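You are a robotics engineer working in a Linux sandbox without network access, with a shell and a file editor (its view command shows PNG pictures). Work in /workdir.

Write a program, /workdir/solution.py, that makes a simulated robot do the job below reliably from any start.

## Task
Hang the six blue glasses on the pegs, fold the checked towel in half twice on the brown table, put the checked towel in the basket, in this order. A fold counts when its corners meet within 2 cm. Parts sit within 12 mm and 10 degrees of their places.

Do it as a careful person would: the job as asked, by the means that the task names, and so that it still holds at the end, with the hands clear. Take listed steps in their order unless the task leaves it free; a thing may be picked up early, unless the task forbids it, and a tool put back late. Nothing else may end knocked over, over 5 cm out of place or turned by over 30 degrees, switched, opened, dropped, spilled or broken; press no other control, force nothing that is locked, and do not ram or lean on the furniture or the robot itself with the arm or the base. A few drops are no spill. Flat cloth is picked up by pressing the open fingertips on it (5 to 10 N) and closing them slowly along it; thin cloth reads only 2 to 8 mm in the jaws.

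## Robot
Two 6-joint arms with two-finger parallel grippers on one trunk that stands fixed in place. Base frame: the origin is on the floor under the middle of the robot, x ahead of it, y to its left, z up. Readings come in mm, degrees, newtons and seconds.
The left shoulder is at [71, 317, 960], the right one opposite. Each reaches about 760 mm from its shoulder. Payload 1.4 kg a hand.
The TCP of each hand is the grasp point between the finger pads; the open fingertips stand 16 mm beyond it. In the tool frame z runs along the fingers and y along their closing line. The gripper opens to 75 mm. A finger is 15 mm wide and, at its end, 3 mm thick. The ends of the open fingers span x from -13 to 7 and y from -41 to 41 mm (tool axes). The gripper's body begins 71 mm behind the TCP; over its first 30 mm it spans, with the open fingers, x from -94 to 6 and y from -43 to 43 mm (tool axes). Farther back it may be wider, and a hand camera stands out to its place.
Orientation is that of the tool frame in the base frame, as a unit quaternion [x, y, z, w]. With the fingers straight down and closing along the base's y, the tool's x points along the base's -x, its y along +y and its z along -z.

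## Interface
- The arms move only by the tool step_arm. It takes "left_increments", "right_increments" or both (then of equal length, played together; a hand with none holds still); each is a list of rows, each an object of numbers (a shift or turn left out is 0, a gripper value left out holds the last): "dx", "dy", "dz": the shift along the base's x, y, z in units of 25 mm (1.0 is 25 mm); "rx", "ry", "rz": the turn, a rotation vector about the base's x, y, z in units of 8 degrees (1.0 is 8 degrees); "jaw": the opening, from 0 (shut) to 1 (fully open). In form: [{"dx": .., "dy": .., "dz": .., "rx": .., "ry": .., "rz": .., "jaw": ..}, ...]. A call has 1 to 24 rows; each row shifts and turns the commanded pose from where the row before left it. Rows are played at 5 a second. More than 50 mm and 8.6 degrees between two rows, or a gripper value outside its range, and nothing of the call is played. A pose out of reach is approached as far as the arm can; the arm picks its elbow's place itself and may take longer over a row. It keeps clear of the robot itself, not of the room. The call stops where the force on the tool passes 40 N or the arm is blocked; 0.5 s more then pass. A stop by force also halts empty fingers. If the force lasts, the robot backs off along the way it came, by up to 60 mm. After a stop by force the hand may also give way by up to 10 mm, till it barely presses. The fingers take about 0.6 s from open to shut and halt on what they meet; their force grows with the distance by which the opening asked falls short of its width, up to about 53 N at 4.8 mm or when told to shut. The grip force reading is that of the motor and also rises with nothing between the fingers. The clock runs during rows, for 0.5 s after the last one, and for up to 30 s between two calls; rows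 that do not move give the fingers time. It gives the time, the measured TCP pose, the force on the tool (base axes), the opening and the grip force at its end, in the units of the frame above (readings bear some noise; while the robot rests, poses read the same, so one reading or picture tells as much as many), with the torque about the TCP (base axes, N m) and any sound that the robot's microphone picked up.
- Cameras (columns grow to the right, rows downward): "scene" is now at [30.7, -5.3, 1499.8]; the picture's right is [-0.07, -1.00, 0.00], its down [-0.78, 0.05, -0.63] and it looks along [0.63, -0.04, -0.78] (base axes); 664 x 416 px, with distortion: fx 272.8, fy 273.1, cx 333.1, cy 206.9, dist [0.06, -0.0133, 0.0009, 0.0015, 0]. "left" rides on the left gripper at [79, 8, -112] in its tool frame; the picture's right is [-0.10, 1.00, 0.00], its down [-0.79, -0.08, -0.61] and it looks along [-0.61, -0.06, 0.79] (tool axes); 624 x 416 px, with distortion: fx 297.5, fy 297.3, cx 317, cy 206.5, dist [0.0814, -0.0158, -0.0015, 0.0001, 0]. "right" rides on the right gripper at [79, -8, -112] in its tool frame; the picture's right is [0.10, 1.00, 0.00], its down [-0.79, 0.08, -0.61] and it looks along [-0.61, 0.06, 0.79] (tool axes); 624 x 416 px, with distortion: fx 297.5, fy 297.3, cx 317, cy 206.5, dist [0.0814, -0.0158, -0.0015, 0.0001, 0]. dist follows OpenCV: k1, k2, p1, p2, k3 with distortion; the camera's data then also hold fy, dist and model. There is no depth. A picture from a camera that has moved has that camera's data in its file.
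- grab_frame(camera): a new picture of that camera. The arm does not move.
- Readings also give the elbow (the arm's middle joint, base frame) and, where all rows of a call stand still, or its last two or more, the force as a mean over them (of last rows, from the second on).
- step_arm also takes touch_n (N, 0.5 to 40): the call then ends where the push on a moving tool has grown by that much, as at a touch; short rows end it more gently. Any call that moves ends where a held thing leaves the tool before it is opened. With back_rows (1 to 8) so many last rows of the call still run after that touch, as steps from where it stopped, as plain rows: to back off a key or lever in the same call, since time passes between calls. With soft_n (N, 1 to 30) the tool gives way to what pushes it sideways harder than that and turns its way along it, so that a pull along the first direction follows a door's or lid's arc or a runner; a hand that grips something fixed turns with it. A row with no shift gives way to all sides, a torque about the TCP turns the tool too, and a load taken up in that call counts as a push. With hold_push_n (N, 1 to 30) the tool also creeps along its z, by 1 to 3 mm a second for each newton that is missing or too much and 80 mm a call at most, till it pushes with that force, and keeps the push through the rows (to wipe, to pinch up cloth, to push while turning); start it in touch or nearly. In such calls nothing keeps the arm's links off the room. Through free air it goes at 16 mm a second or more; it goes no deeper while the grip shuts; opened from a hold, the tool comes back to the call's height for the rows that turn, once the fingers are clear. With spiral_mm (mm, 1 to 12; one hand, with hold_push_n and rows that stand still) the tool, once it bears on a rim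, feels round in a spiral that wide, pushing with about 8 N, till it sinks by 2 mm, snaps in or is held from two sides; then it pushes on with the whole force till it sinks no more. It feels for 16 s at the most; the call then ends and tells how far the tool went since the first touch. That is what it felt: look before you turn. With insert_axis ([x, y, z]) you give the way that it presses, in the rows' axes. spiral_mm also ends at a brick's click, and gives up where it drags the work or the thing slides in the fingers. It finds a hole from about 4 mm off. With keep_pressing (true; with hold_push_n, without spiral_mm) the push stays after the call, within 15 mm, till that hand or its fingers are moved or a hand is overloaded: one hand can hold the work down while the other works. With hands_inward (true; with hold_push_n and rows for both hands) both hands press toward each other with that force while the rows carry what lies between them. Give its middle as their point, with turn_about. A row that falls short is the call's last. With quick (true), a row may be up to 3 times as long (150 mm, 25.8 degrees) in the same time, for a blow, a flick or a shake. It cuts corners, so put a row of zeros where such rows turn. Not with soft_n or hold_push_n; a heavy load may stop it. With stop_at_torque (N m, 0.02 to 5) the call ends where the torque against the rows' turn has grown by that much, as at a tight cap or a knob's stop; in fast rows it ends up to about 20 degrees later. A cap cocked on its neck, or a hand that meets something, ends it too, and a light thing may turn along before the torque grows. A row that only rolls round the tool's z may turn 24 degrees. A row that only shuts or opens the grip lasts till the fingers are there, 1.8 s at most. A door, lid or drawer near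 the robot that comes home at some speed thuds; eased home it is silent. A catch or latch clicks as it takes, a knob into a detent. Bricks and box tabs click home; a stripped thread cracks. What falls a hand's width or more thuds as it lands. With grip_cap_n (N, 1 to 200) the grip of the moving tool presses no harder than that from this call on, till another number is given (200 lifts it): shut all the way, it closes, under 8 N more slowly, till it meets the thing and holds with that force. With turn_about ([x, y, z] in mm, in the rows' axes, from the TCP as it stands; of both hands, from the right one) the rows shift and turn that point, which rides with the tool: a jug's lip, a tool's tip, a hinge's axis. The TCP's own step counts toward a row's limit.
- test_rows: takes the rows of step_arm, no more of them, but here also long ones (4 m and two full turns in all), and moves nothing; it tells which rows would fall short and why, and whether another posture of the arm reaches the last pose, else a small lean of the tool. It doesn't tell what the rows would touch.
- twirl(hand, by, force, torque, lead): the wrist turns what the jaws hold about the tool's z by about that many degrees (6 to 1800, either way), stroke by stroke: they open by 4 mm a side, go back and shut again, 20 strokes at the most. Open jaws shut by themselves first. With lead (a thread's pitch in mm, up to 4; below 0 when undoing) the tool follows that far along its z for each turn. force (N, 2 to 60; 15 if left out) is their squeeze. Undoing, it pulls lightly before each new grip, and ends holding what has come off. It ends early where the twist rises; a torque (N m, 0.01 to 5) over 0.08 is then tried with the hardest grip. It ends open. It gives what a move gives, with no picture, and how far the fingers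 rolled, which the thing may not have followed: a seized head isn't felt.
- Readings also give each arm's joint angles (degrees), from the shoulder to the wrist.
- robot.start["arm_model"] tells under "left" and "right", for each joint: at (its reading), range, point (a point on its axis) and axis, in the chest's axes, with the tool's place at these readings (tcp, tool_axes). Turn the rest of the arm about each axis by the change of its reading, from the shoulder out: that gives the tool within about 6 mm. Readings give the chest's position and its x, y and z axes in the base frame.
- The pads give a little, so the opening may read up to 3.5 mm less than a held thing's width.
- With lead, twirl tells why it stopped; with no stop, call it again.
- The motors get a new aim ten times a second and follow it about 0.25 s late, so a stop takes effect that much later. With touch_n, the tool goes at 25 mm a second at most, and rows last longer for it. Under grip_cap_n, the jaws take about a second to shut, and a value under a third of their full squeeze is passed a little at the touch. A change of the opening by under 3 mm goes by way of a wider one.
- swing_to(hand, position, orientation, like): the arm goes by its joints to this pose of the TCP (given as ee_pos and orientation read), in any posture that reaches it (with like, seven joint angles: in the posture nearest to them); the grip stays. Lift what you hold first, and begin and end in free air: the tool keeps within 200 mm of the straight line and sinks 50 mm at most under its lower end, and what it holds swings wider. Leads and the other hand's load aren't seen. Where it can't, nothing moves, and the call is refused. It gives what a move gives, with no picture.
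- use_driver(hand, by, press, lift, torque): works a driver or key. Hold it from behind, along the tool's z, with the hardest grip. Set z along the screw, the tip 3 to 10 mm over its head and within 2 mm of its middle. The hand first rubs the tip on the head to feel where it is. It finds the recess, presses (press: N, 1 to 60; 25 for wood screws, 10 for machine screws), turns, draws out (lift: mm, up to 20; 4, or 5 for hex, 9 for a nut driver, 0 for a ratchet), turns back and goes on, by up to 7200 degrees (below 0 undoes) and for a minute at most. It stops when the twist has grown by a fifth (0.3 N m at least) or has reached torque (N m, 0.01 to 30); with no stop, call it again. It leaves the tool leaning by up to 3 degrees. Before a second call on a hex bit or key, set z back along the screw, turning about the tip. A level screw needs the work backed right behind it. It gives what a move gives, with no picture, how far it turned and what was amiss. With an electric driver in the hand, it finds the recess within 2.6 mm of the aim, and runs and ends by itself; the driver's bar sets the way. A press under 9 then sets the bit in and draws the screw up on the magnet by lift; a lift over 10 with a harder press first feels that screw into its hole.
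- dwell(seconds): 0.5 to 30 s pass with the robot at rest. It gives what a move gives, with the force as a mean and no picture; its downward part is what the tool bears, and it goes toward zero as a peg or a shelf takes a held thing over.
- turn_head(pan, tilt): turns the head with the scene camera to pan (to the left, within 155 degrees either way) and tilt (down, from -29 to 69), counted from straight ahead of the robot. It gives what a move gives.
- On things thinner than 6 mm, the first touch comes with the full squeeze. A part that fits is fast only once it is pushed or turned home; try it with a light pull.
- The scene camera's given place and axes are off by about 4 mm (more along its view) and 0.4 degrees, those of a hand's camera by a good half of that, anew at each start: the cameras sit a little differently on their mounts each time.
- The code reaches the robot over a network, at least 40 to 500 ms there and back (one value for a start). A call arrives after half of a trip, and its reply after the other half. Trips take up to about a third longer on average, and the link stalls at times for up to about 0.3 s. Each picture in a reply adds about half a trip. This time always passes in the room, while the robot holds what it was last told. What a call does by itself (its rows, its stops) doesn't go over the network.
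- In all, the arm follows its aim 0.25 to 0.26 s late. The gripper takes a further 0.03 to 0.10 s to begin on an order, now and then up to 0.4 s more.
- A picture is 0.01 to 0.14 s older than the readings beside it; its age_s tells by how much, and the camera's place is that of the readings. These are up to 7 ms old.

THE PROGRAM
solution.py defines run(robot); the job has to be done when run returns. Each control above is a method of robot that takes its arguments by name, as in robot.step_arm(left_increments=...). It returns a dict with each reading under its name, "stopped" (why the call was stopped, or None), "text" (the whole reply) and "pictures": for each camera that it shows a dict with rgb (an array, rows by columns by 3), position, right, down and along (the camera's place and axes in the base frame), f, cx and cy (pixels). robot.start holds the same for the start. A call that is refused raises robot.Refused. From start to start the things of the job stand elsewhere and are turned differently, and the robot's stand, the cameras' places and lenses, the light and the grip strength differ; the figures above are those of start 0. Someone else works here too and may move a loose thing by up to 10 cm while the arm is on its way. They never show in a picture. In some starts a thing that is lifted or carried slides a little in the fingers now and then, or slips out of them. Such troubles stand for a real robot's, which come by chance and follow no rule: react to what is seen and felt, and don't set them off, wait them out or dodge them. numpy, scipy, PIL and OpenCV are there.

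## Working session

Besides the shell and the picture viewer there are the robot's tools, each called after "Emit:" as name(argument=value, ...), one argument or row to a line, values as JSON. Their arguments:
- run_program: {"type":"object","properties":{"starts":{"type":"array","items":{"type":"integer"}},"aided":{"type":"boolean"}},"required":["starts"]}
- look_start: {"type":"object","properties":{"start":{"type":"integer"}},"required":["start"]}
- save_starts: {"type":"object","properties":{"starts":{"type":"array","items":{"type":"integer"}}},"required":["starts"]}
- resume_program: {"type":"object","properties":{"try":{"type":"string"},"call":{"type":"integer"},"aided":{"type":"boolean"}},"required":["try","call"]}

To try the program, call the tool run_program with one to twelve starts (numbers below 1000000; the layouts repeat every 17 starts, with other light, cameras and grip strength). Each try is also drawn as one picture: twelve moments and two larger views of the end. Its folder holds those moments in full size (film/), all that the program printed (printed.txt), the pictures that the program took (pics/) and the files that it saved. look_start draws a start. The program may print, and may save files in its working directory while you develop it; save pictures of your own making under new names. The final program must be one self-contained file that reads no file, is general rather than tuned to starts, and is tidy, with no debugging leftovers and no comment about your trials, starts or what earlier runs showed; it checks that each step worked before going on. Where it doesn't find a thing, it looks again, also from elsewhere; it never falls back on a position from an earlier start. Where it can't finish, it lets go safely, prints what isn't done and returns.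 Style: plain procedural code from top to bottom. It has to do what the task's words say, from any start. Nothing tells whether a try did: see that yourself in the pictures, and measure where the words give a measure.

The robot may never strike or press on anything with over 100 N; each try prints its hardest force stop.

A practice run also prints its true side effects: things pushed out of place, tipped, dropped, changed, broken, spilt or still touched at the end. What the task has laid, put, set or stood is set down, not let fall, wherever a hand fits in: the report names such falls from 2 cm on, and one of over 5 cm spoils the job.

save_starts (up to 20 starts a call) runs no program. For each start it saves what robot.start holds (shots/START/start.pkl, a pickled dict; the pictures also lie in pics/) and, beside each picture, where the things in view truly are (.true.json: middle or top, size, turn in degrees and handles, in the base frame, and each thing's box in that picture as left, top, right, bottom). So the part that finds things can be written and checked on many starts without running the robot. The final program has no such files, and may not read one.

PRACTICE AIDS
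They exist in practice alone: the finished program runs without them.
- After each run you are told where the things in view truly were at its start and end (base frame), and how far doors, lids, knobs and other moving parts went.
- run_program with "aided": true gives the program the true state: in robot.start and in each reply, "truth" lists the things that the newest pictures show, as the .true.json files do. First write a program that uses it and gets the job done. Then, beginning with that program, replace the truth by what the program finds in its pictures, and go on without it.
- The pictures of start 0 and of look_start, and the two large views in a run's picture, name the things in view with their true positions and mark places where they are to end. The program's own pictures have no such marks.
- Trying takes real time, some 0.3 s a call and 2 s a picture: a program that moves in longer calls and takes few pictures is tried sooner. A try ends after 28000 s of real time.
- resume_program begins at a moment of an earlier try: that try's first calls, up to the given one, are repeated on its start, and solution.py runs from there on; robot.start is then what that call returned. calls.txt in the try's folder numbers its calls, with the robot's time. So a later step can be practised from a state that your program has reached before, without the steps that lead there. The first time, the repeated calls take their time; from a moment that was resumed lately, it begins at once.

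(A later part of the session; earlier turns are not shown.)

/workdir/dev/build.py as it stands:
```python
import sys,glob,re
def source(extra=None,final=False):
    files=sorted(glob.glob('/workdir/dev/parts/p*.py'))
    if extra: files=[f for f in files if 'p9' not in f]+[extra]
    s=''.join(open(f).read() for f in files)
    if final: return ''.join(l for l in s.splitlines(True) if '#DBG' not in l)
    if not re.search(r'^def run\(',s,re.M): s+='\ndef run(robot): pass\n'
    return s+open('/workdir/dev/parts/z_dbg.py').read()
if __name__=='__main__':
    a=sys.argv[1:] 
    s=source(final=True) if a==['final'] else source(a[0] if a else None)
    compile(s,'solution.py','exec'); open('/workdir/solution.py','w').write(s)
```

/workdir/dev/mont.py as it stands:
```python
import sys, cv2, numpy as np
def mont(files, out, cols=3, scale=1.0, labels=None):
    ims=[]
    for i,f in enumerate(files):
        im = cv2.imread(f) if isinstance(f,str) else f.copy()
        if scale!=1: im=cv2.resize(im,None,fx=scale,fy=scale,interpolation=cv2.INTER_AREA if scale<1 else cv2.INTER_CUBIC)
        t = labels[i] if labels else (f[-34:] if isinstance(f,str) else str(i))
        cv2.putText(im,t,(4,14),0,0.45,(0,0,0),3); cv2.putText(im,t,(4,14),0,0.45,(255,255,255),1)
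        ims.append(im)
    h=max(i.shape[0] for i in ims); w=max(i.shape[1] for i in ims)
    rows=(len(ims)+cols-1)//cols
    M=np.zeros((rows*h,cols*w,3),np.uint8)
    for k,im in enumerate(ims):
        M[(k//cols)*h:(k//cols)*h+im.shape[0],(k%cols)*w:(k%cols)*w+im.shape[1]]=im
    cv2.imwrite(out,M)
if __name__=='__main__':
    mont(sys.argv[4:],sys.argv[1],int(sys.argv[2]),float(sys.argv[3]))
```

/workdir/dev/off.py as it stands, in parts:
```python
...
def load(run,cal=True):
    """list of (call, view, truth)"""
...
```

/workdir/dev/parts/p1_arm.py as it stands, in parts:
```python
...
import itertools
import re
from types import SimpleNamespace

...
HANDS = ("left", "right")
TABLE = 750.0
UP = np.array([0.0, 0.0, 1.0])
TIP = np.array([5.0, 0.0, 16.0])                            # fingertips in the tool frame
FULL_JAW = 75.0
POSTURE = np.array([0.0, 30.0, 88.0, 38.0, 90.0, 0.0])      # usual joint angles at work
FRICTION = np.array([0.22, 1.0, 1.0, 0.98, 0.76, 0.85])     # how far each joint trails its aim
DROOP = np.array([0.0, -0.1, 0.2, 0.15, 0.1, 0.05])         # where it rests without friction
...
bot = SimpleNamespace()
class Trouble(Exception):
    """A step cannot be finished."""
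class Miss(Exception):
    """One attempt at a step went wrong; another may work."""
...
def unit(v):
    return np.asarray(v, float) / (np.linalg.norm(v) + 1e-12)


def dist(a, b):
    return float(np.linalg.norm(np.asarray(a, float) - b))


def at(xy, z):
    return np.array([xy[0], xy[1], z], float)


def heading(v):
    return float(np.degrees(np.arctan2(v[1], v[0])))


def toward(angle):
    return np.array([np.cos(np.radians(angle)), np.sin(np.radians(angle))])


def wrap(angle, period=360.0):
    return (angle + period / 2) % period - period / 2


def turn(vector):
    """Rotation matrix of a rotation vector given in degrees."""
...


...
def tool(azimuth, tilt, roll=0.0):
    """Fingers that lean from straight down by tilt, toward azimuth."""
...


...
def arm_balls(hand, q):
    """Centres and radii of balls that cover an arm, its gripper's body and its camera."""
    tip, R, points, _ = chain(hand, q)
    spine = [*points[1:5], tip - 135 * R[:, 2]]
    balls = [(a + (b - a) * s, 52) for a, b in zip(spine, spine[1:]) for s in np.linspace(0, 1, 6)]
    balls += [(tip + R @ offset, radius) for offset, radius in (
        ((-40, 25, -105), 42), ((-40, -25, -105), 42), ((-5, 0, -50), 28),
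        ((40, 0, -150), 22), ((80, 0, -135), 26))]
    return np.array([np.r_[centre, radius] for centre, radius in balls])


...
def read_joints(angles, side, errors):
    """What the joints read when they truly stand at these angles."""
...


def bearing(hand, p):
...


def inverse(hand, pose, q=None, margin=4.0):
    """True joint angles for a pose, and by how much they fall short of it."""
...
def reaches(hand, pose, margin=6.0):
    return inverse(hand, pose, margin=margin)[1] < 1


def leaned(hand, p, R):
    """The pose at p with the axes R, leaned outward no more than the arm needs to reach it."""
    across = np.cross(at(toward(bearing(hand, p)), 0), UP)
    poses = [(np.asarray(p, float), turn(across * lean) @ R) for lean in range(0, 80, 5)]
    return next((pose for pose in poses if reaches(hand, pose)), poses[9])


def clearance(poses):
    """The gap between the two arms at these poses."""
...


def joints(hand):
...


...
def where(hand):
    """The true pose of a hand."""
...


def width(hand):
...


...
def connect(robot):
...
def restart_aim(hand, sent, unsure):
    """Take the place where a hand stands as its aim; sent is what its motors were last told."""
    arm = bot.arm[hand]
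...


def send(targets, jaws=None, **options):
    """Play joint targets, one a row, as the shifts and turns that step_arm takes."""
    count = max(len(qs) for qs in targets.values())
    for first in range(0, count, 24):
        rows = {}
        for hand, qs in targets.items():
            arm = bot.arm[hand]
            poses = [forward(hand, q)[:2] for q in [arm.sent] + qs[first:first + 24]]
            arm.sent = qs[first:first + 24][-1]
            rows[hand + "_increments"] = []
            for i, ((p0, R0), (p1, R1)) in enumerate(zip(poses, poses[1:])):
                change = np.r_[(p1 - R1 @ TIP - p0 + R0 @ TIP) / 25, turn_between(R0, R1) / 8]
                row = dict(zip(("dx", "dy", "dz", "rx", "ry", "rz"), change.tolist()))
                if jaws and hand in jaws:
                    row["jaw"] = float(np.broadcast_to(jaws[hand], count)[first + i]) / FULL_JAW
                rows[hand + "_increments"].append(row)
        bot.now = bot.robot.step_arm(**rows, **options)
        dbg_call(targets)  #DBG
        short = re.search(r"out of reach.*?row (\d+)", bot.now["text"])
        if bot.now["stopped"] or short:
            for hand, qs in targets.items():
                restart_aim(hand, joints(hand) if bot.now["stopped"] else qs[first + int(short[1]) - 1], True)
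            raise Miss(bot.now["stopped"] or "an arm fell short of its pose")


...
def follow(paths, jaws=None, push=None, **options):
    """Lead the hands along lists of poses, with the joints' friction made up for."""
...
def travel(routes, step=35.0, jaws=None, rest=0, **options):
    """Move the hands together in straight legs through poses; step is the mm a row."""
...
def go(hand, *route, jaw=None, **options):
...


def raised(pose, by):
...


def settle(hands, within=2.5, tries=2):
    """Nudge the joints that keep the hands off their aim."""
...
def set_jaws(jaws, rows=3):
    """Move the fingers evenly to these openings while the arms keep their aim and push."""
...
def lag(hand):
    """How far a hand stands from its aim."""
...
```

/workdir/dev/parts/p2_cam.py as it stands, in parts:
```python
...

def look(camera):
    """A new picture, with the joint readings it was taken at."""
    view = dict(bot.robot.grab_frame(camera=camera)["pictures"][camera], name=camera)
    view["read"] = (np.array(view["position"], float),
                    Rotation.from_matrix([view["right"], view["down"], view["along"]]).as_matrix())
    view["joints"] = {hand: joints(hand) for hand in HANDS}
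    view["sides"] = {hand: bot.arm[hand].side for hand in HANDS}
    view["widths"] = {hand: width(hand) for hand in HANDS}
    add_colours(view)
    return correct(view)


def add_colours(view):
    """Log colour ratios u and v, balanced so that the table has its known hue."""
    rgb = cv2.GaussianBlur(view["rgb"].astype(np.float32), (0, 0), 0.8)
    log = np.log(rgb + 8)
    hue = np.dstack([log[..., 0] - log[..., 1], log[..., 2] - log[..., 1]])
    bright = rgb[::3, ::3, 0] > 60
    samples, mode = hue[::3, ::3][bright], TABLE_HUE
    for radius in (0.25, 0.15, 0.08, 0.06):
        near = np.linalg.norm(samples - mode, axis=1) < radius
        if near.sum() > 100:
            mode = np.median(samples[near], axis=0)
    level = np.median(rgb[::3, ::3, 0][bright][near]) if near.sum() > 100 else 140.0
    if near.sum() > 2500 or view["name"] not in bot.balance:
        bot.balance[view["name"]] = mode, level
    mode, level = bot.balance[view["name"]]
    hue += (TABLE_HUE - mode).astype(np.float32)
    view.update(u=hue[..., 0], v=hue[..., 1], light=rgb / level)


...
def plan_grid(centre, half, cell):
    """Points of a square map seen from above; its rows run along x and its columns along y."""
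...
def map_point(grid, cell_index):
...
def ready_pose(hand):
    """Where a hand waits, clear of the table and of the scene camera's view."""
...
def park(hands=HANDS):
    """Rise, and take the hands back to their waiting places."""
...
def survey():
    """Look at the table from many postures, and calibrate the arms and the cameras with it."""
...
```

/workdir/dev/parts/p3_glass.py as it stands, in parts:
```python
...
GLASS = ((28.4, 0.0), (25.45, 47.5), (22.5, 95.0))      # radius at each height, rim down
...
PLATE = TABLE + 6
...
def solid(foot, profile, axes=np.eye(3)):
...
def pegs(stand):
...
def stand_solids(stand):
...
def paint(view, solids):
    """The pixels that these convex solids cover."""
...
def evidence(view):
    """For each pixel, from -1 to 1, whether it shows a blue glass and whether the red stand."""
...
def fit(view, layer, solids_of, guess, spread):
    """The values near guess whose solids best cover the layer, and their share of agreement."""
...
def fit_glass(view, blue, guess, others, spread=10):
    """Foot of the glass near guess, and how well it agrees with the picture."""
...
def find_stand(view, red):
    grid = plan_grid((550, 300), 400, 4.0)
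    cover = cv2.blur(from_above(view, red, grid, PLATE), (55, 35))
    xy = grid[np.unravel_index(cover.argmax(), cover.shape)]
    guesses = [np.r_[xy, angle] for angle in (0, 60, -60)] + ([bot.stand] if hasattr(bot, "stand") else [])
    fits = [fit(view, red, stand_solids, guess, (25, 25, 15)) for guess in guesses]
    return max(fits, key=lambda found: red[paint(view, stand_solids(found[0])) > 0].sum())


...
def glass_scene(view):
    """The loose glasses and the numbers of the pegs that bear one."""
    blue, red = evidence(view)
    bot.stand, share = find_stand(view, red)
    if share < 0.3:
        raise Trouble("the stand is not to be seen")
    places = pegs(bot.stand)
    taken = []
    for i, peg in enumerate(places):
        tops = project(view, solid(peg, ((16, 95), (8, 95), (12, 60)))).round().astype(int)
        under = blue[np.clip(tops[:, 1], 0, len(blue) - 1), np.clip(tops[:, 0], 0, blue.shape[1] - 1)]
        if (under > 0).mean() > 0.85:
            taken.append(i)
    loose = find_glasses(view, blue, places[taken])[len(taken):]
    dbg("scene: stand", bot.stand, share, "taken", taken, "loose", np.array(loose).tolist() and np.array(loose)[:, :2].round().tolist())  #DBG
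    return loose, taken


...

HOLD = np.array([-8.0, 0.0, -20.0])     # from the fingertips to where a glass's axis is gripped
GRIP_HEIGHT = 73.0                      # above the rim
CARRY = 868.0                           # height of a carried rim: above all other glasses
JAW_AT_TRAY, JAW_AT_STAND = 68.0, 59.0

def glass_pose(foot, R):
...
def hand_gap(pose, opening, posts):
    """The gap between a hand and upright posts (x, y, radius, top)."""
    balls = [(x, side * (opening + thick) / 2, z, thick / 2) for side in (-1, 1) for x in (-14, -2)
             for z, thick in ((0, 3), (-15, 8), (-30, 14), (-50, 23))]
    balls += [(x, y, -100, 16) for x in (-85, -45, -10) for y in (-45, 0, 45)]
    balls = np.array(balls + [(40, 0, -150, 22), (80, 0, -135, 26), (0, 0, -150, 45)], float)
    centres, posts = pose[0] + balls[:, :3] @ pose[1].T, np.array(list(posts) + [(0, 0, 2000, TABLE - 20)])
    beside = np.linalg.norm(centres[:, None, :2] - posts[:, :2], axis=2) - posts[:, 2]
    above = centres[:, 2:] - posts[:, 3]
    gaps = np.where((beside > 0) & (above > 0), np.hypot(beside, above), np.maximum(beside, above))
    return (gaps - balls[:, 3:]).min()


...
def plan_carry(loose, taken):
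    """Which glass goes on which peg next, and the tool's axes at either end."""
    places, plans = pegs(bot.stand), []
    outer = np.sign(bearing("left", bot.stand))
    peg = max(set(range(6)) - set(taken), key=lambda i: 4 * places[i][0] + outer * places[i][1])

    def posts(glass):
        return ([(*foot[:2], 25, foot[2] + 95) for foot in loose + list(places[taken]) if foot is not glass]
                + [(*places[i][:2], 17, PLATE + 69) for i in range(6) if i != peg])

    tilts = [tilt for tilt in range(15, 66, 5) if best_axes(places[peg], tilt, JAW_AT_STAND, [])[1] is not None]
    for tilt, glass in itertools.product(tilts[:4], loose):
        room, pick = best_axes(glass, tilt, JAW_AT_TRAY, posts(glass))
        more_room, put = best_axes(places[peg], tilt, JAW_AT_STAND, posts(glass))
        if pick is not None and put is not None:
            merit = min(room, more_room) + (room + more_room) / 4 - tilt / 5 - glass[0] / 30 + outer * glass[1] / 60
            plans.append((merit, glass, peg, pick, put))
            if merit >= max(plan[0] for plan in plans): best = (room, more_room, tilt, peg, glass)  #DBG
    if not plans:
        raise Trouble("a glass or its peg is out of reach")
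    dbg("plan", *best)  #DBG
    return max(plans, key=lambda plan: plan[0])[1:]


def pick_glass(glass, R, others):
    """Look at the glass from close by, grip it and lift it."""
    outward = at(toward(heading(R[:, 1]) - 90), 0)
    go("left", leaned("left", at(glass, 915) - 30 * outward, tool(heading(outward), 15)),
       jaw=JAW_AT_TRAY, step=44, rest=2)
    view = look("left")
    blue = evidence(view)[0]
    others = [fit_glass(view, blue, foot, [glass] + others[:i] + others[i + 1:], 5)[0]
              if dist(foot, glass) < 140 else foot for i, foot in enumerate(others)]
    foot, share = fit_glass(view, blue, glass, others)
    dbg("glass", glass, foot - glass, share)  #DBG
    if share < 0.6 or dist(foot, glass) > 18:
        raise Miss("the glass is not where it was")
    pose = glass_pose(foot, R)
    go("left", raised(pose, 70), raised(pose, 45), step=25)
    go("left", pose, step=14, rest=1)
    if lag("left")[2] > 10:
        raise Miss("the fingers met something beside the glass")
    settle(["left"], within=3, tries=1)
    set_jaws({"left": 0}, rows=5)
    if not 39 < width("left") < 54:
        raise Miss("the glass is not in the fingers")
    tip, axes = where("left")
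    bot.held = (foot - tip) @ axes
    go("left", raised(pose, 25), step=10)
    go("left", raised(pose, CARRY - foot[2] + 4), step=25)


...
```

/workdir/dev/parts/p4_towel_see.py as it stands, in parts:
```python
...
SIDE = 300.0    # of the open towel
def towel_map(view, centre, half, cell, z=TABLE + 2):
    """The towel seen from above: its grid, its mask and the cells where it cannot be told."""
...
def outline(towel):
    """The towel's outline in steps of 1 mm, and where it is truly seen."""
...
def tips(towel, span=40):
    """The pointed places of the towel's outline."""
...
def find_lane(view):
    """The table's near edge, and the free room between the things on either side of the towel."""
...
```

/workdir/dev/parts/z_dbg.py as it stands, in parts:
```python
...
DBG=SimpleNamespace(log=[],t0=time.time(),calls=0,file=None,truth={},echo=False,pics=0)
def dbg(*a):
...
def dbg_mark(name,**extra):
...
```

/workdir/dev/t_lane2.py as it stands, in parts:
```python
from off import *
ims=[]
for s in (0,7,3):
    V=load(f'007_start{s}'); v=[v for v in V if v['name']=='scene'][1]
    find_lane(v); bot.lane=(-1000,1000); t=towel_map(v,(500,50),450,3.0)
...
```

```bash
cd /workdir/dev; python3 - <<'E'
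p='parts/p1_arm.py'; s=open(p).read()
s=s.replace('''    return inverse(hand, pose, margin=margin)[1] < 1
''','''    camera = pose[0] + pose[1] @ CAMERA
    return dist(camera[:2], bot.arm[hand].points[0, :2]) > 78 and inverse(hand, pose, margin=margin)[1] < 1
''')
s=s.replace('''FULL_JAW = 75.0
''','''CAMERA = np.array([80.0, 0.0, -135.0])                      # a hand's camera, from the fingertips
FULL_JAW = 75.0
''')
s=s.replace("((80, 0, -135), 26)","(CAMERA, 26)")
s=s.replace('''    """The pose at p with the axes R, leaned outward no more than the arm needs to reach it."""''','''    """The pose at p with the axes R, leaned outward or inward no more than the arm needs."""''')
s=s.replace('''for lean in range(0, 80, 5)]
    return next((pose for pose in poses if reaches(hand, pose)), poses[9])''','''for lean in
             [*range(0, 80, 5), -8, -16, -24, -32]]
    return next((pose for pose in poses if reaches(hand, pose)), poses[9])''')
s=s.replace('''restart_aim(hand, joints(hand) if bot.now["stopped"] else qs[first + int(short[1]) - 1], True)''','''restart_aim(hand, joints(hand), True)''')
s=s.replace('''        short = re.search(r"out of reach.*?row (\\d+)", bot.now["text"])
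        if bot.now["stopped"] or short:
            for hand, qs in targets.items():''','''        if bot.now["stopped"] or "out of reach" in bot.now["text"]:
            for hand in targets:''')
s=s.replace("import re\n","")
open(p,'w').write(s)

p='parts/p3_glass.py'; s=open(p).read()
s=s.replace("HOLD = np.array([-8.0, 0.0, -20.0])","HOLD = np.array([-8.0, 0.0, -26.0])").replace("GRIP_HEIGHT = 73.0","GRIP_HEIGHT = 77.0").replace("68.0, 59.0","69.0, 61.0")
s=s.replace("(80, 0, -135, 26)","(*CAMERA, 26)").replace("range(15, 66, 5)","range(10, 66, 5)")
s=s.replace('''    guesses = [np.r_[xy, angle] for angle in (0, 60, -60)] + ([bot.stand] if hasattr(bot, "stand") else [])
''','''    guesses = [np.r_[xy, angle] for angle in (0, 60, -60)] + bot.stands[-1:]
''')
s=s.replace('''    bot.stand, share = find_stand(view, red)
    if share < 0.3:
        raise Trouble("the stand is not to be seen")
    places = pegs(bot.stand)
''','''    stand, share = find_stand(view, red)
    if share < 0.3:
        raise Miss("the stand is not to be seen")
    if not bot.stands or np.abs(stand - bot.stands[-1]).max() > 5:
        bot.stands.append(stand)
        bot.stand = None
    places = pegs(stand)
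''')
s=s.replace('dbg("scene: stand", bot.stand,','dbg("scene: stand", stand,')
a=s.index("def pick_glass")
s=s[:a]+'''def measure_stand():
    """The stand's place as the left hand's own camera sees it."""
    seen, found = bot.stands[-1], []
    azimuth = bearing("left", seen)
    for back, height, tilt in ((135, 905, 28), (75, 895, 38)):
        go("left", leaned("left", at(seen[:2] - back * toward(azimuth), height), tool(azimuth, tilt)),
           jaw=FULL_JAW, step=44, rest=2)
        view = look("left")
        x, share = fit(view, evidence(view)[1], lambda x: [points + UP * x[3] for points in stand_solids(x)],
                       np.r_[seen, 0], (8, 8, 1.5, 3))
        dbg("stand", x - np.r_[seen, 0], share)  #DBG
        found += [x[:3]] if share > 0.3 else []
    if not found:
        raise Miss("the stand is not where it was")
    return np.mean(found, axis=0)


def pick_glass(glass, R, others):
    """Look at the glass from close by, grip it and lift it. Gives the place it stood at."""
    outward = at(toward(heading(R[:, 1]) - 90), 0)
    go("left", leaned("left", at(glass, 915) - 25 * outward, tool(heading(outward), 12)),
       jaw=JAW_AT_TRAY, step=44, rest=2)
    view = look("left")
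    blue = evidence(view)[0]
    others = [fit_glass(view, blue, foot, [glass] + others[:i] + others[i + 1:], 5)[0]
              if dist(foot, glass) < 140 else foot for i, foot in enumerate(others)]
    foot, share = fit_glass(view, blue, glass, others)
    dbg("glass", glass, foot - glass, share)  #DBG
    if share < 0.6 or dist(foot, glass) > 18:
        raise Miss("the glass is not where it was")
    pose = glass_pose(foot, R)
    go("left", raised(pose, 70), raised(pose, 45), step=25)
    go("left", pose, step=14, rest=2)
    if lag("left")[2] > 10:
        raise Miss("the fingers met something beside the glass")
    settle(["left"], within=7, tries=1)
    set_jaws({"left": 0}, rows=5)
    if not 43 < width("left") < 58:
        raise Miss("the glass is not in the fingers")
    tip, axes = where("left")
    bot.held = (foot - tip) @ axes
    go("left", raised(pose, 25), step=10)
    go("left", raised(pose, CARRY - foot[2] + 4), step=25)
    return foot


def see_held_glass(view, blue, R, others):
    """Where the held glass's foot is, in the tool frame; the glass stood upright at the axes R."""
    tip, axes = where("left")
    seen_through = [(0.98 * radius, height) for radius, height in GLASS]

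    def placed(x):
        upright, pitch, across = axes @ R.T, turn(axes[:, 1] * x[3]), axes[:, 1]
        shift = np.cross(across, upright[:, 2]) * x[0] + across * x[1] + upright[:, 2] * x[2]
        return tip + axes @ HOLD + pitch @ axes @ (bot.held - HOLD) + shift, pitch @ upright

    layer = np.where(paint(view, [solid(foot, GLASS) for foot in others]) > 0, np.minimum(blue, 0), blue)
    x, share = fit(view, layer, lambda x: [solid(placed(x)[0], seen_through, placed(x)[1])],
                   np.zeros(4), (4, 2, 5, 4))
    dbg("held", x, share)  #DBG
    return (placed(x)[0] - tip) @ axes


def lower_glass(place, R):
    """Set the held glass down at a place and leave it. Tells whether it got all the way down."""
    def pose(height):
        return at(place, height) - R @ bot.held, R

    go("left", pose(CARRY), pose(PLATE + 86), step=18, rest=2)
    settle(["left"], within=6, tries=1)
    for height in (PLATE + 45, place[2] - 3):
        go("left", pose(height), step=12, rest=2)
        if lag("left")[2] > 14:
            go("left", pose(CARRY), step=18)
            return False
    set_jaws({"left": JAW_AT_STAND}, rows=4)
    go("left", pose(place[2] + 30), step=12)
    go("left", pose(place[2] + 85), step=25)
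    return True


def put_glass(peg, R, others):
    """Check the grip and the stand from close by, and let the held glass down over a peg."""
    outward, place = at(toward(heading(R[:, 1]) - 90), 0), pegs(bot.stand)[peg]
    go("left", (at(place, CARRY + 4) - 50 * outward - R @ bot.held, R), step=28, rest=2)
    view = look("left")
    blue, red = evidence(view)
    bot.held = see_held_glass(view, blue, R, others)
    under = red[paint(view, stand_solids(bot.stand)) > 0]
    dbg("stand agrees", under.sum() / (np.abs(under).sum() + 1500))  #DBG
    return under.sum() > -0.25 * (np.abs(under).sum() + 1500) and lower_glass(place, R)


def hang_one_glass():
    """Hang the next glass. Tells whether all of them hang already."""
    park(["left"])
    loose, taken = glass_scene(look("scene"))
    if len(taken) == 6:
        return True
    if not loose:
        raise Miss("a glass is missing")
    if bot.stand is None:
        bot.stand = measure_stand()
    glass, peg, pick, put = plan_carry(loose, taken)
    others = [foot for foot in loose if foot is not glass] + list(pegs(bot.stand)[taken])
    foot = pick_glass(glass, pick, others)
    if not put_glass(peg, put, others):
        dbg("PUT BACK")  #DBG
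        bot.stand = None
        lower_glass(foot, pick)
    return False


def hang_glasses():
    bot.stands = []
    for _ in range(16):
        try:
            if hang_one_glass():
                return
        except Miss as miss:
            dbg("MISS", miss)  #DBG
            set_jaws({"left": JAW_AT_TRAY})
    raise Trouble("not all glasses hang on their pegs")
'''
open(p,'w').write(s)
E
cat > parts/p5_towel_hold.py <<'E'


# ---------------------------------------------------------------- taking hold of the towel

PRESS = 7.0     # newtons on the fingertips while they pinch


def see_towel():
    """The towel in a new picture of the scene camera, with the hands out of the way."""
    park()
    return towel_map(look("scene"), (bot.near + 130, np.mean(bot.lane)), 330, 1.5)


def upright_axes(hand, point, azimuth):
    """Axes with a level closing line across azimuth that reach the table at point; the least tilt."""
    for tilt in range(0, 46, 5):
        R = tool(azimuth, tilt)
        if reaches(hand, (at(point, TABLE), R)) and reaches(hand, (at(point, TABLE) - 90 * R[:, 2], R)):
            return R, tilt
    return None, 90


def finger_room(pose, opening):
    """The gap between a hand and what stands on either side of the free room."""
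    posts = [(*foot[:2], 28, PLATE + 95) for foot in pegs(bot.stands[-1])]
    posts += [(x, bot.lane[0] - 45, 40, TABLE + 50) for x in np.arange(bot.near, bot.near + 330, 30)]
    return hand_gap(pose, opening, posts)


def pinch_ways(hand, point, inward, opening, best=None):
    """Ways to pinch at point, as (cost, axes); the jaws should close along inward."""
    ways, middle = [], point + inward * opening / 2
    for yaw in range(-90, 91, 15):
        azimuth = bearing(hand, point) + yaw
        R, tilt = upright_axes(hand, middle, azimuth)
        if R is not None and finger_room((at(middle, TABLE), R), opening) > 0:
            askew = wrap(azimuth + 90 - heading(inward), 180)
            ways.append(((askew / 45) ** 2 + tilt / 40 + (yaw / 100) ** 2, R))
    return sorted(ways, key=lambda way: way[0])


def pinch_middle(towel, point, inward, closing, opening, inset):
    """Where to put the fingers so that both bear on the cloth, as near the tip at point as can be."""
    cloth = towel.mask | (towel.unknown & ((towel.grid - point) @ inward > 25))
    depth = (ndi.distance_transform_edt(cloth) - ndi.distance_transform_edt(~cloth)) * towel.cell
    offsets = towel.grid - point
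    near = (np.linalg.norm(offsets, axis=2) < 40) & (depth > 1.5) & towel.mask
    if not near.any():
        raise Miss("the towel is not where it was")
    outness = -offsets @ inward - 0.4 * np.abs(offsets @ [inward[1], -inward[0]])
    tip = towel.grid[near][outness[near].argmax()]
    middles = plan_grid(tip, 70, 2.0).reshape(-1, 2)
    cost = np.linalg.norm(middles - tip - inward * 10, axis=1)
    for side in (-1, 1):
        cells = (middles + side * closing * (opening / 2 + 2) - towel.grid[0, 0]) / towel.cell
        cost += 3 * np.maximum(inset - ndi.map_coordinates(depth, cells.T, order=1, mode="nearest"), 0)
    dbg("tip", tip, "moved", tip - point, "middle", middles[cost.argmin()] - tip, "cost", cost.min())  #DBG
    return middles[cost.argmin()], tip


def hover_over(poses, opening):
    """Bring the open hands over their poses on the table, and look."""
    routes = {}
    for hand, (p, R) in poses.items():
        over = (p - 90 * R[:, 2], R)
        high = leaned(hand, at(over[0], 890), R) if bot.arm[hand].aim[0][2] > 880 else over
        routes[hand] = [high, over]
    travel(routes, step=44, jaws={hand: opening for hand in poses}, rest=2)
    return {hand: towel_map(look(hand), p[:2], 130, 1.0) for hand, (p, R) in poses.items()}


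def pinch(poses):
    """Press the open fingertips on the cloth and close them slowly. Gives the hands that hold it."""
    travel({hand: [raised(pose, 45), raised(pose, 16)] for hand, pose in poses.items()}, step=20, rest=2)
    settle(poses, within=4.5, tries=1)
    travel({hand: [pose] for hand, pose in poses.items()}, step=6)
    follow({hand: [pose] * 3 for hand, pose in poses.items()}, push={hand: -UP * PRESS for hand in poses})
    set_jaws({hand: 0 for hand in poses}, rows=8)
    for hand in poses: look(hand)  #DBG
    follow({hand: [raised(pose, by) for by in (0, 0, 3, 8, 16, 24, 24)] for hand, pose in poses.items()})
    for hand in poses: look(hand)  #DBG
    dbg("PINCH", {hand: width(hand) for hand in poses})  #DBG
    return [hand for hand in poses if holds(hand)]


def holds(hand):
    return 0.5 < width(hand) < 25


def let_go(hands, opening=50):
    """Open the fingers slowly and take them up off the cloth."""
    set_jaws({hand: opening for hand in hands}, rows=6)
    travel({hand: [raised(bot.arm[hand].aim, 30)] for hand in hands}, step=12)
    travel({hand: [leaned(hand, *raised(bot.arm[hand].aim, 60))] for hand in hands}, step=30)


# ---------------------------------------------------------------- spreading the towel

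def square_of(towel):
    """The corners of the least rectangle round the towel, and how much of it the towel fills."""
    cells = np.argwhere(towel.mask).astype(np.float32)
    if len(cells) < 50:
        raise Miss("the towel is not to be seen")
    box = cv2.minAreaRect(cells)
    return map_point(towel.grid, cv2.boxPoints(box)), len(cells) / ((box[1][0] + 1) * (box[1][1] + 1))


def lies_open(towel):
    corners, filled = square_of(towel)
    sides = [dist(corners[i], corners[i - 1]) for i in range(4)]
    dbg("square", np.round(sides[:2]), filled, "area", towel.mask.sum() * towel.cell ** 2 / SIDE ** 2)  #DBG
    return min(sides) > SIDE - 18 and max(sides) < SIDE + 25 and filled > 0.92


def holds_to_try(towel):
    """Places on the outline to take hold of, each with how likely it is a true corner."""
    line = outline(towel)[0]
    found = []
    for tip in tips(towel):
        square = np.exp(-((tip.angle - 90) / (30 if tip.angle < 90 else 16)) ** 2)
        found.append(SimpleNamespace(at=tip.at, inward=tip.inward, angle=tip.angle,
                                     corner=(0.25 + 0.75 * square) * np.exp(-(tip.blunt / 10) ** 2)))
    for angle in range(0, 360, 45):
        point = line[(line @ toward(angle)).argmax()]
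        if all(dist(point, hold.at) > 45 for hold in found):
            found.append(SimpleNamespace(at=point, inward=-toward(angle), angle=180.0, corner=0.0))
    return found


def choose_pair(towel, opening):
    """Two places to lift the towel by, with the tool's axes for each hand."""
    places, pairs, ways = holds_to_try(towel), [], {}
    for a, b in itertools.permutations(range(len(places)), 2):
        left, right = places[a], places[b]
        span, askew = dist(left.at, right.at), abs(wrap(heading(left.at - right.at) - 90))
        if span > 190 and askew < 100:
            side = np.exp(-((span - SIDE) / 22) ** 2) * left.corner * right.corner
            merit = (left.corner + right.corner + side + min(span, SIDE) / 400 - 0.9 * (span > SIDE + 30)
                     - 0.4 * (askew / 90) ** 2 + 0.1 * bot.dice.normal())
            pairs.append((merit, a, b))
    dbg("places", [(p.at.round().tolist(), round(p.angle), round(p.corner, 2)) for p in places])  #DBG
    for _, a, b in sorted(pairs, reverse=True)[:12]:
        for hand, i in zip(HANDS, (a, b)):
            if (hand, i) not in ways:
                ways[hand, i] = pinch_ways(hand, places[i].at, places[i].inward, opening)[:5]
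        for (_, Ra), (_, Rb) in sorted(itertools.product(ways["left", a], ways["right", b]),
                                       key=lambda two: two[0][0] + two[1][0]):
            chosen = {"left": (places[a], Ra), "right": (places[b], Rb)}
            if clearance({hand: (at(place.at + place.inward * 35, TABLE + 20), R)
                          for hand, (place, R) in chosen.items()}) > 15:
                return chosen
    for place in sorted(places, key=lambda place: -place.corner):
        for hand in HANDS if place.at[1] > 0 else HANDS[::-1]:
            for _, R in pinch_ways(hand, place.at, place.inward, opening):
                return {hand: (place, R)}
    raise Trouble("the towel is out of reach")


def take_hold(chosen, opening, inset):
    """Pinch the chosen places, after a look from close by. Gives the hands that hold the towel."""
    holding = []
    for attempt in range(2):
        poses = {hand: (at(place.at + place.inward * 25, TABLE), R)
                 for hand, (place, R) in chosen.items() if hand not in holding}
        for hand, towel in hover_over(poses, opening).items():
            place, R = chosen[hand]
            middle, place.at = pinch_middle(towel, place.at, place.inward, unit(R[:2, 1]), opening, inset)
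            poses[hand] = (at(middle, TABLE) - R @ FINGER_MIDDLE, R)
            dbg("TRY", hand, "opening", opening, "inset", inset, "askew", wrap(heading(R[:, 1]) - heading(place.inward), 180), "tilt", np.degrees(np.arccos(-R[2, 2])), "angle", place.angle)  #DBG
        holding += pinch(poses)
        if len(holding) == len(chosen):
            break
        opening, inset = min(opening + 15, FULL_JAW), inset + 5
        set_jaws({hand: opening for hand in chosen if hand not in holding})
    return holding


FINGER_MIDDLE = np.array([-6.0, 0.0, 0.0])


def side_by_side(x, z, span, azimuths, y=None, angle=90.0):
    """Poses of the hands, span apart round the point (x, y) at the height z."""
    middle = np.array([x, np.mean(bot.lane) if y is None else y])
    return {hand: leaned(hand, at(middle + toward(angle) * span / 2 * (1 if hand == "left" else -1), z),
                         tool(azimuth, 0)) for hand, azimuth in azimuths.items()}


def move_through(*stages, **options):
    travel({hand: [stage[hand] for stage in stages] for hand in stages[0]}, **options)


def azimuth_of(R):
    return heading(R[:, 1]) - 90


def lift_and_stretch(chosen):
    """Lift the towel till it hangs, and part the hands till it is taut. Gives their span and azimuths."""
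    a, b = (bot.arm[hand].aim[0] for hand in HANDS)
    span, angle = dist(a, b), 90 + wrap(heading(a - b) - 90)
    first = {hand: wrap(azimuth_of(bot.arm[hand].aim[1])) for hand in HANDS}
    last = {hand: np.clip(first[hand] + 90 - angle, *limits)
            for hand, limits in (("left", (-45, 35)), ("right", (-25, 50)))}
    start, end = (a + b) / 2, np.array([bot.near + 20, np.mean(bot.lane), 1060.0])
    span = max(span - 8, 175)
    stages = []
    for share, rise in ((0.1, 0.35), (0.4, 0.6), (0.7, 0.8), (1, 1)):
        x, y, _ = start + (end - start) * share
        stages.append(side_by_side(x, start[2] + (end[2] - start[2]) * rise, span,
                                   {hand: first[hand] + (last[hand] - first[hand]) * share for hand in HANDS},
                                   y, angle + (90 - angle) * share))
    move_through(*stages, step=28, rest=1)
    while span < 430 and all(holds(hand) for hand in HANDS):
        reached = dist(where("left")[0], where("right")[0])
        dbg("stretch", span, reached)  #DBG
        if reached < span - 11:
            return reached - 8, last
        span += 35
        move_through(side_by_side(end[0], end[2], span, last), step=10, rest=2)
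    return 260.0, last


def lay_out(span, azimuths):
    """Lay the hanging towel out on the table, away from the robot, and let it go."""
    far, last_span = bot.near + 255, min(span, bot.lane[1] - bot.lane[0] - 120)
    if len(azimuths) == 1:
        span = last_span = 0
    move_through(side_by_side(far - 310, 1060, span, azimuths), step=20, rest=2)
    look("scene")  #DBG
    move_through(side_by_side(far - 150, 915, span, azimuths), side_by_side(far - 30, 800, span, azimuths),
                 side_by_side(far, TABLE + 12, last_span, azimuths), step=20, rest=1)
    let_go(list(azimuths))


def spread_once(towel):
    opening, inset = (42, 55, 68)[bot.dice.integers(3)], (-3, 5)[bot.dice.integers(2)]
    chosen = choose_pair(towel, opening)
    holding = take_hold(chosen, opening, inset)
    if len(holding) == 2:
        lay_out(*lift_and_stretch(chosen))
    elif holding:
        hand = holding[0]
        let_go([other for other in chosen if other != hand]) if len(chosen) == 2 else None
        park([other for other in HANDS if other != hand])
        p, R = bot.arm[hand].aim
        go(hand, leaned(hand, at(p, 900), R), side_by_side(bot.near + 20, 1140, 0, {hand: 0})[hand], step=28)
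        lay_out(0, {hand: 0})


def spread_towel(rounds=10):
    for _ in range(rounds):
        try:
            towel = see_towel()
            if lies_open(towel):
                return towel
            spread_once(towel)
        except Miss as miss:
            dbg("MISS", miss)  #DBG
            let_go(HANDS)
    raise Trouble("the towel does not lie open")
E
cat > e6.py <<'E'

def run(robot):
    connect(robot); bot.dice=np.random.default_rng(int(robot.start['pictures']['scene']['f']*10))
    survey(); park()
    try:
        hang_glasses(); print('glasses done')
    except Trouble as t: print(t)
    park(); find_lane(look('scene')); dbg_mark('glasses')
    try:
        spread_towel(4); print('open'); dbg_mark('open')
    except Trouble as t:
        print(t, lies_open(see_towel())); dbg_mark('end')
E
cat > simbot.py <<'E'
"""a kinematic stand-in for the robot: catches exceptions and unreachable poses offline"""
from off import *
import off
class Kin:
    Refused=RuntimeError
    def __init__(s,pics): s.pics=pics; s.w={h:75. for h in HANDS}; s.t=0; s.grip=3.
    def step_arm(s,**kw):
        r=dict(bot.now,stopped=None,text='')
        for h in HANDS:
            rows=kw.get(h+'_increments')
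            if rows is None: continue
            for row in rows:
                assert np.linalg.norm([row[k] for k in('dx','dy','dz')])*25<=50 and np.linalg.norm([row[k] for k in('rx','ry','rz')])*8<=8.6,row
                if 'jaw' in row: assert 0<=row['jaw']<=1; s.w[h]=max(row['jaw']*75,s.grip)
            a=bot.arm[h]; q=np.zeros(7); q[a.used]=a.sent+DROOP-FRICTION*a.side; r[h+'_joint angles']=q; r[h+'_width']=s.w[h]; n=len(rows)
        s.t+=0.2*n+0.5; r['clock']=round(s.t,1)
        c=clearance({h:bot.arm[h].aim for h in HANDS})
        if c<5: print('CLEARANCE',c,[bot.arm[h].aim[0] for h in HANDS])
        return r
    def grab_frame(s,camera): return dict(pictures={camera:s.pics[camera]})
E
cat > t_sp.py <<'E'
import build
exec(open('simbot.py').read().replace('from off import *','exec(open("off.py").read())'))
dbg_call=lambda t:None
for s,calls in ((3,(29,62)),(4,(29,62,84)),(10,(29,64,84)),(9,(29,))):
    V=load(f'007_start{s}'); sc=[v for v in V if v['name']=='scene']; find_lane(sc[1]); bot.stands=[]; glass_scene(sc[1])
    bot.dice=np.random.default_rng(1)
    for v in sc:
        if v['call'] not in calls: continue
        print('==',s,v['call']); bot.robot=Kin({'scene':v,'left':v,'right':v})
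        for h in HANDS:
            a=bot.arm[h]; a.goal=inverse(h,ready_pose(h))[0]; a.sent=read_joints(a.goal,0,a.errors); a.aim=ready_pose(h); a.unsure=False
        look=lambda c,v=v:v
        towel=towel_map(v,(bot.near+130,np.mean(bot.lane)),330,1.5); t=time.time()
        lies_open(towel); spread_once(towel); park(); print('cpu',time.time()-t,'robot',bot.robot.t)
    exec(build.source().split('def look(camera)')[1].split('def add_colours')[0].join(['def look(camera)','']))
E
python3 t_sp.py 2>&1 | grep -v "^stretch\|^scene\|^PINCH" | cut -c1-230
```

```text
lane 311.0 341.0 (np.float64(-117.0), np.float64(292.0))
== 3 29
square [227. 138.] 0.67 area 0.24
places [([463.0, 58.0], 106, np.float64(0.41)), ([525.0, 20.0], 114, np.float64(0.27)), ([604.0, 119.0], 113, np.float64(0.24)), ([593.0, 190.0], 98, np.float64(0.81)), ([498.0, 258.0], 62, np.float64(0.16)), ([494.0, 190.0], 153,
tip [499.2 257.8] moved [ 0.8 -0.5] middle [ 14. -30.] cost 23.18
TRY left opening 55 inset 5 askew -6.17 tilt 0.0 angle 62.24
tip [469.3  59.8] moved [5.9 2. ] middle [28. 16.] cost 22.25
TRY right opening 55 inset 5 askew -17.14 tilt 30.0 angle 105.84
cpu 0.8659512996673584 robot 43.80000000000002
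== 3 62
square [235. 179.] 0.73 area 0.35
places [([593.0, -80.0], 112, np.float64(0.34)), ([565.0, 37.0], 88, np.float64(0.77)), ([497.0, 74.0], 82, np.float64(0.73)), ([455.0, 59.0], 159, np.float64(0.0)), ([355.0, -28.0], 132, np.float64(0.25)), ([379.0, -98.0], 180, 0
tip [494.2  68.8] moved [-2.5 -5.1] middle [-20. -34.] cost 29.46
TRY left opening 68 inset 5 askew 5.22 tilt 5.0 angle 82.41
tip [380.1 -97.7] moved [0.7 0.7] middle [32. 22.] cost 29.06
TRY right opening 68 inset 5 askew -12.75 tilt 0.0 angle 180.0
cpu 0.9745450019836426 robot 41.900000000000006
lane 260.0 320.0 (np.float64(-285.0), np.float64(148.0))
== 4 29
square [232. 136.] 0.67 area 0.24
places [([410.0, -92.0], 116, np.float64(0.28)), ([469.0, -137.0], 115, np.float64(0.23)), ([492.0, -132.0], 120, np.float64(0.19)), ([548.0, -41.0], 122, np.float64(0.2)), ([536.0, 33.0], 110, np.float64(0.39)), ([447.0, 107.0], 
tip [446.6 106.7] moved [-0.4 -0.6] middle [ 12. -30.] cost 22.85
TRY left opening 55 inset 5 askew -6.66 tilt 0.0 angle 60.39
tip [ 469.4 -131.2] moved [0.4 5.6] middle [ 4. 32.] cost 22.86
TRY right opening 55 inset 5 askew 2.01 tilt 0.0 angle 115.2
cpu 0.6673314571380615 robot 41.50000000000001
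== 4 62
square [246. 392.] 0.63 area 0.68
places [([505.0, -250.0], 95, np.float64(0.57)), ([590.0, -185.0], 113, np.float64(0.3)), ([337.0, -34.0], 94, np.float64(0.76)), ([580.0, 144.0], 180, 0.0), ([484.0, 137.0], 180, 0.0)]
tip [340.7 -37.1] moved [ 3.9 -2.7] middle [20.  0.] cost 10.04
TRY left opening 42 inset -3 askew 13.38 tilt 0.0 angle 94.23
tip [ 505.1 -243.4] moved [-0.4  7. ] middle [ 0. 20.] cost 10.03
TRY right opening 42 inset -3 askew 3.12 tilt 0.0 angle 95.37
cpu 0.6418561935424805 robot 39.90000000000001
== 4 84
square [298. 182.] 0.61 area 0.37
places [([355.0, 7.0], 124, np.float64(0.18)), ([419.0, -41.0], 85, np.float64(0.6)), ([458.0, -6.0], 160, np.float64(0.0)), ([591.0, 82.0], 144, np.float64(0.22)), ([605.0, 123.0], 110, np.float64(0.33)), ([559.0, 148.0], 180, 0.
tip [603.4 119.2] moved [-1.5 -4.1] middle [-26. -18.] cost 22.75
TRY left opening 68 inset -3 askew 30.31 tilt 15.0 angle 109.82
tip [420.2 -33.2] moved [1.3 7.8] middle [-2. 32.] cost 22.34
TRY right opening 68 inset -3 askew 13.51 tilt 0.0 angle 85.48
cpu 0.8362491130828857 robot 40.400000000000006
lane 311.0 341.0 (np.float64(-159.0), np.float64(205.0))
== 10 29
square [230. 139.] 0.66 area 0.24
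places [([462.0, -40.0], 108, np.float64(0.39)), ([521.0, -81.0], 120, np.float64(0.23)), ([604.0, 17.0], 114, np.float64(0.27)), ([592.0, 87.0], 104, np.float64(0.53)), ([498.0, 161.0], 63, np.float64(0.22)), ([468.0, 37.0], 128,
tip [498.9 159.4] moved [ 0.7 -1.1] middle [ 14. -30.] cost 23.12
TRY left opening 55 inset 5 askew -0.44 tilt 0.0 angle 63.39
tip [466.9 -38.4] moved [4.7 1.5] middle [30.  8.] cost 21.84
TRY right opening 55 inset 5 askew -21.97 tilt 10.0 angle 107.72
cpu 0.8019654750823975 robot 42.50000000000001
== 10 64
square [374. 130.] 0.62 area 0.34
places [([461.0, -45.0], 100, np.float64(0.58)), ([586.0, -111.0], 113, np.float64(0.32)), ([591.0, -41.0], 156, np.float64(0.0)), ([608.0, 14.0], 122, np.float64(0.23)), ([613.0, 58.0], 176, np.float64(0.0)), ([630.0, 148.0], 180
tip [621.3 199.2] moved [-1.7  0.3] middle [-20. -24.] cost 22.44
TRY left opening 68 inset -3 askew 4.83 tilt 20.0 angle 180.0
tip [466.1 -46.6] moved [ 5.3 -1.3] middle [32.  2.] cost 22.26
TRY right opening 68 inset -3 askew -10.66 tilt 10.0 angle 99.86
cpu 0.8857021331787109 robot 40.300000000000004
== 10 84
square [333. 225.] 0.63 area 0.53
places [([647.0, -143.0], 138, np.float64(0.24)), ([667.0, -100.0], 130, np.float64(0.23)), ([685.0, 155.0], 83, np.float64(0.79)), ([632.0, 159.0], 144, np.float64(0.1)), ([512.0, 77.0], 165, np.float64(0.0)), ([489.0, 58.0], 137
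tip [683.2 154.4] moved [-1.8 -0.8] middle [-24. -22.] cost 25.19
TRY left opening 68 inset -3 askew 40.62 tilt 35.0 angle 82.79
tip [ 645.2 -140.8] moved [-1.6  1.8] middle [-12.  12.] cost 6.97
TRY right opening 68 inset -3 askew -74.6 tilt 35.0 angle 138.02
cpu 1.0223569869995117 robot 38.60000000000001
lane 185.0 320.0 (np.float64(-141.0), np.float64(244.0))
== 9 29
square [229. 138.] 0.67 area 0.24
places [([319.0, 9.0], 117, np.float64(0.26)), ([379.0, -36.0], 107, np.float64(0.39)), ([458.0, 65.0], 121, np.float64(0.25)), ([446.0, 135.0], 113, np.float64(0.34)), ([359.0, 208.0], 65, np.float64(0.28)), ([347.0, 139.0], 175,
tip [358.7 207.1] moved [-0.4 -1.1] middle [  8. -32.] cost 23.14
TRY left opening 55 inset 5 askew -9.59 tilt 0.0 angle 64.7
tip [379.5 -29.9] moved [0.4 6. ] middle [-6. 32.] cost 23.1
TRY right opening 55 inset 5 askew 10.55 tilt 0.0 angle 106.66
cpu 0.7932243347167969 robot 40.90000000000001
```

```bash
cd /workdir/dev; sed -i 's/round(p.corner, 2)/round(float(p.corner), 2)/' parts/p5_towel_hold.py; python3 build.py e6.py
```

```text
(no output)
```

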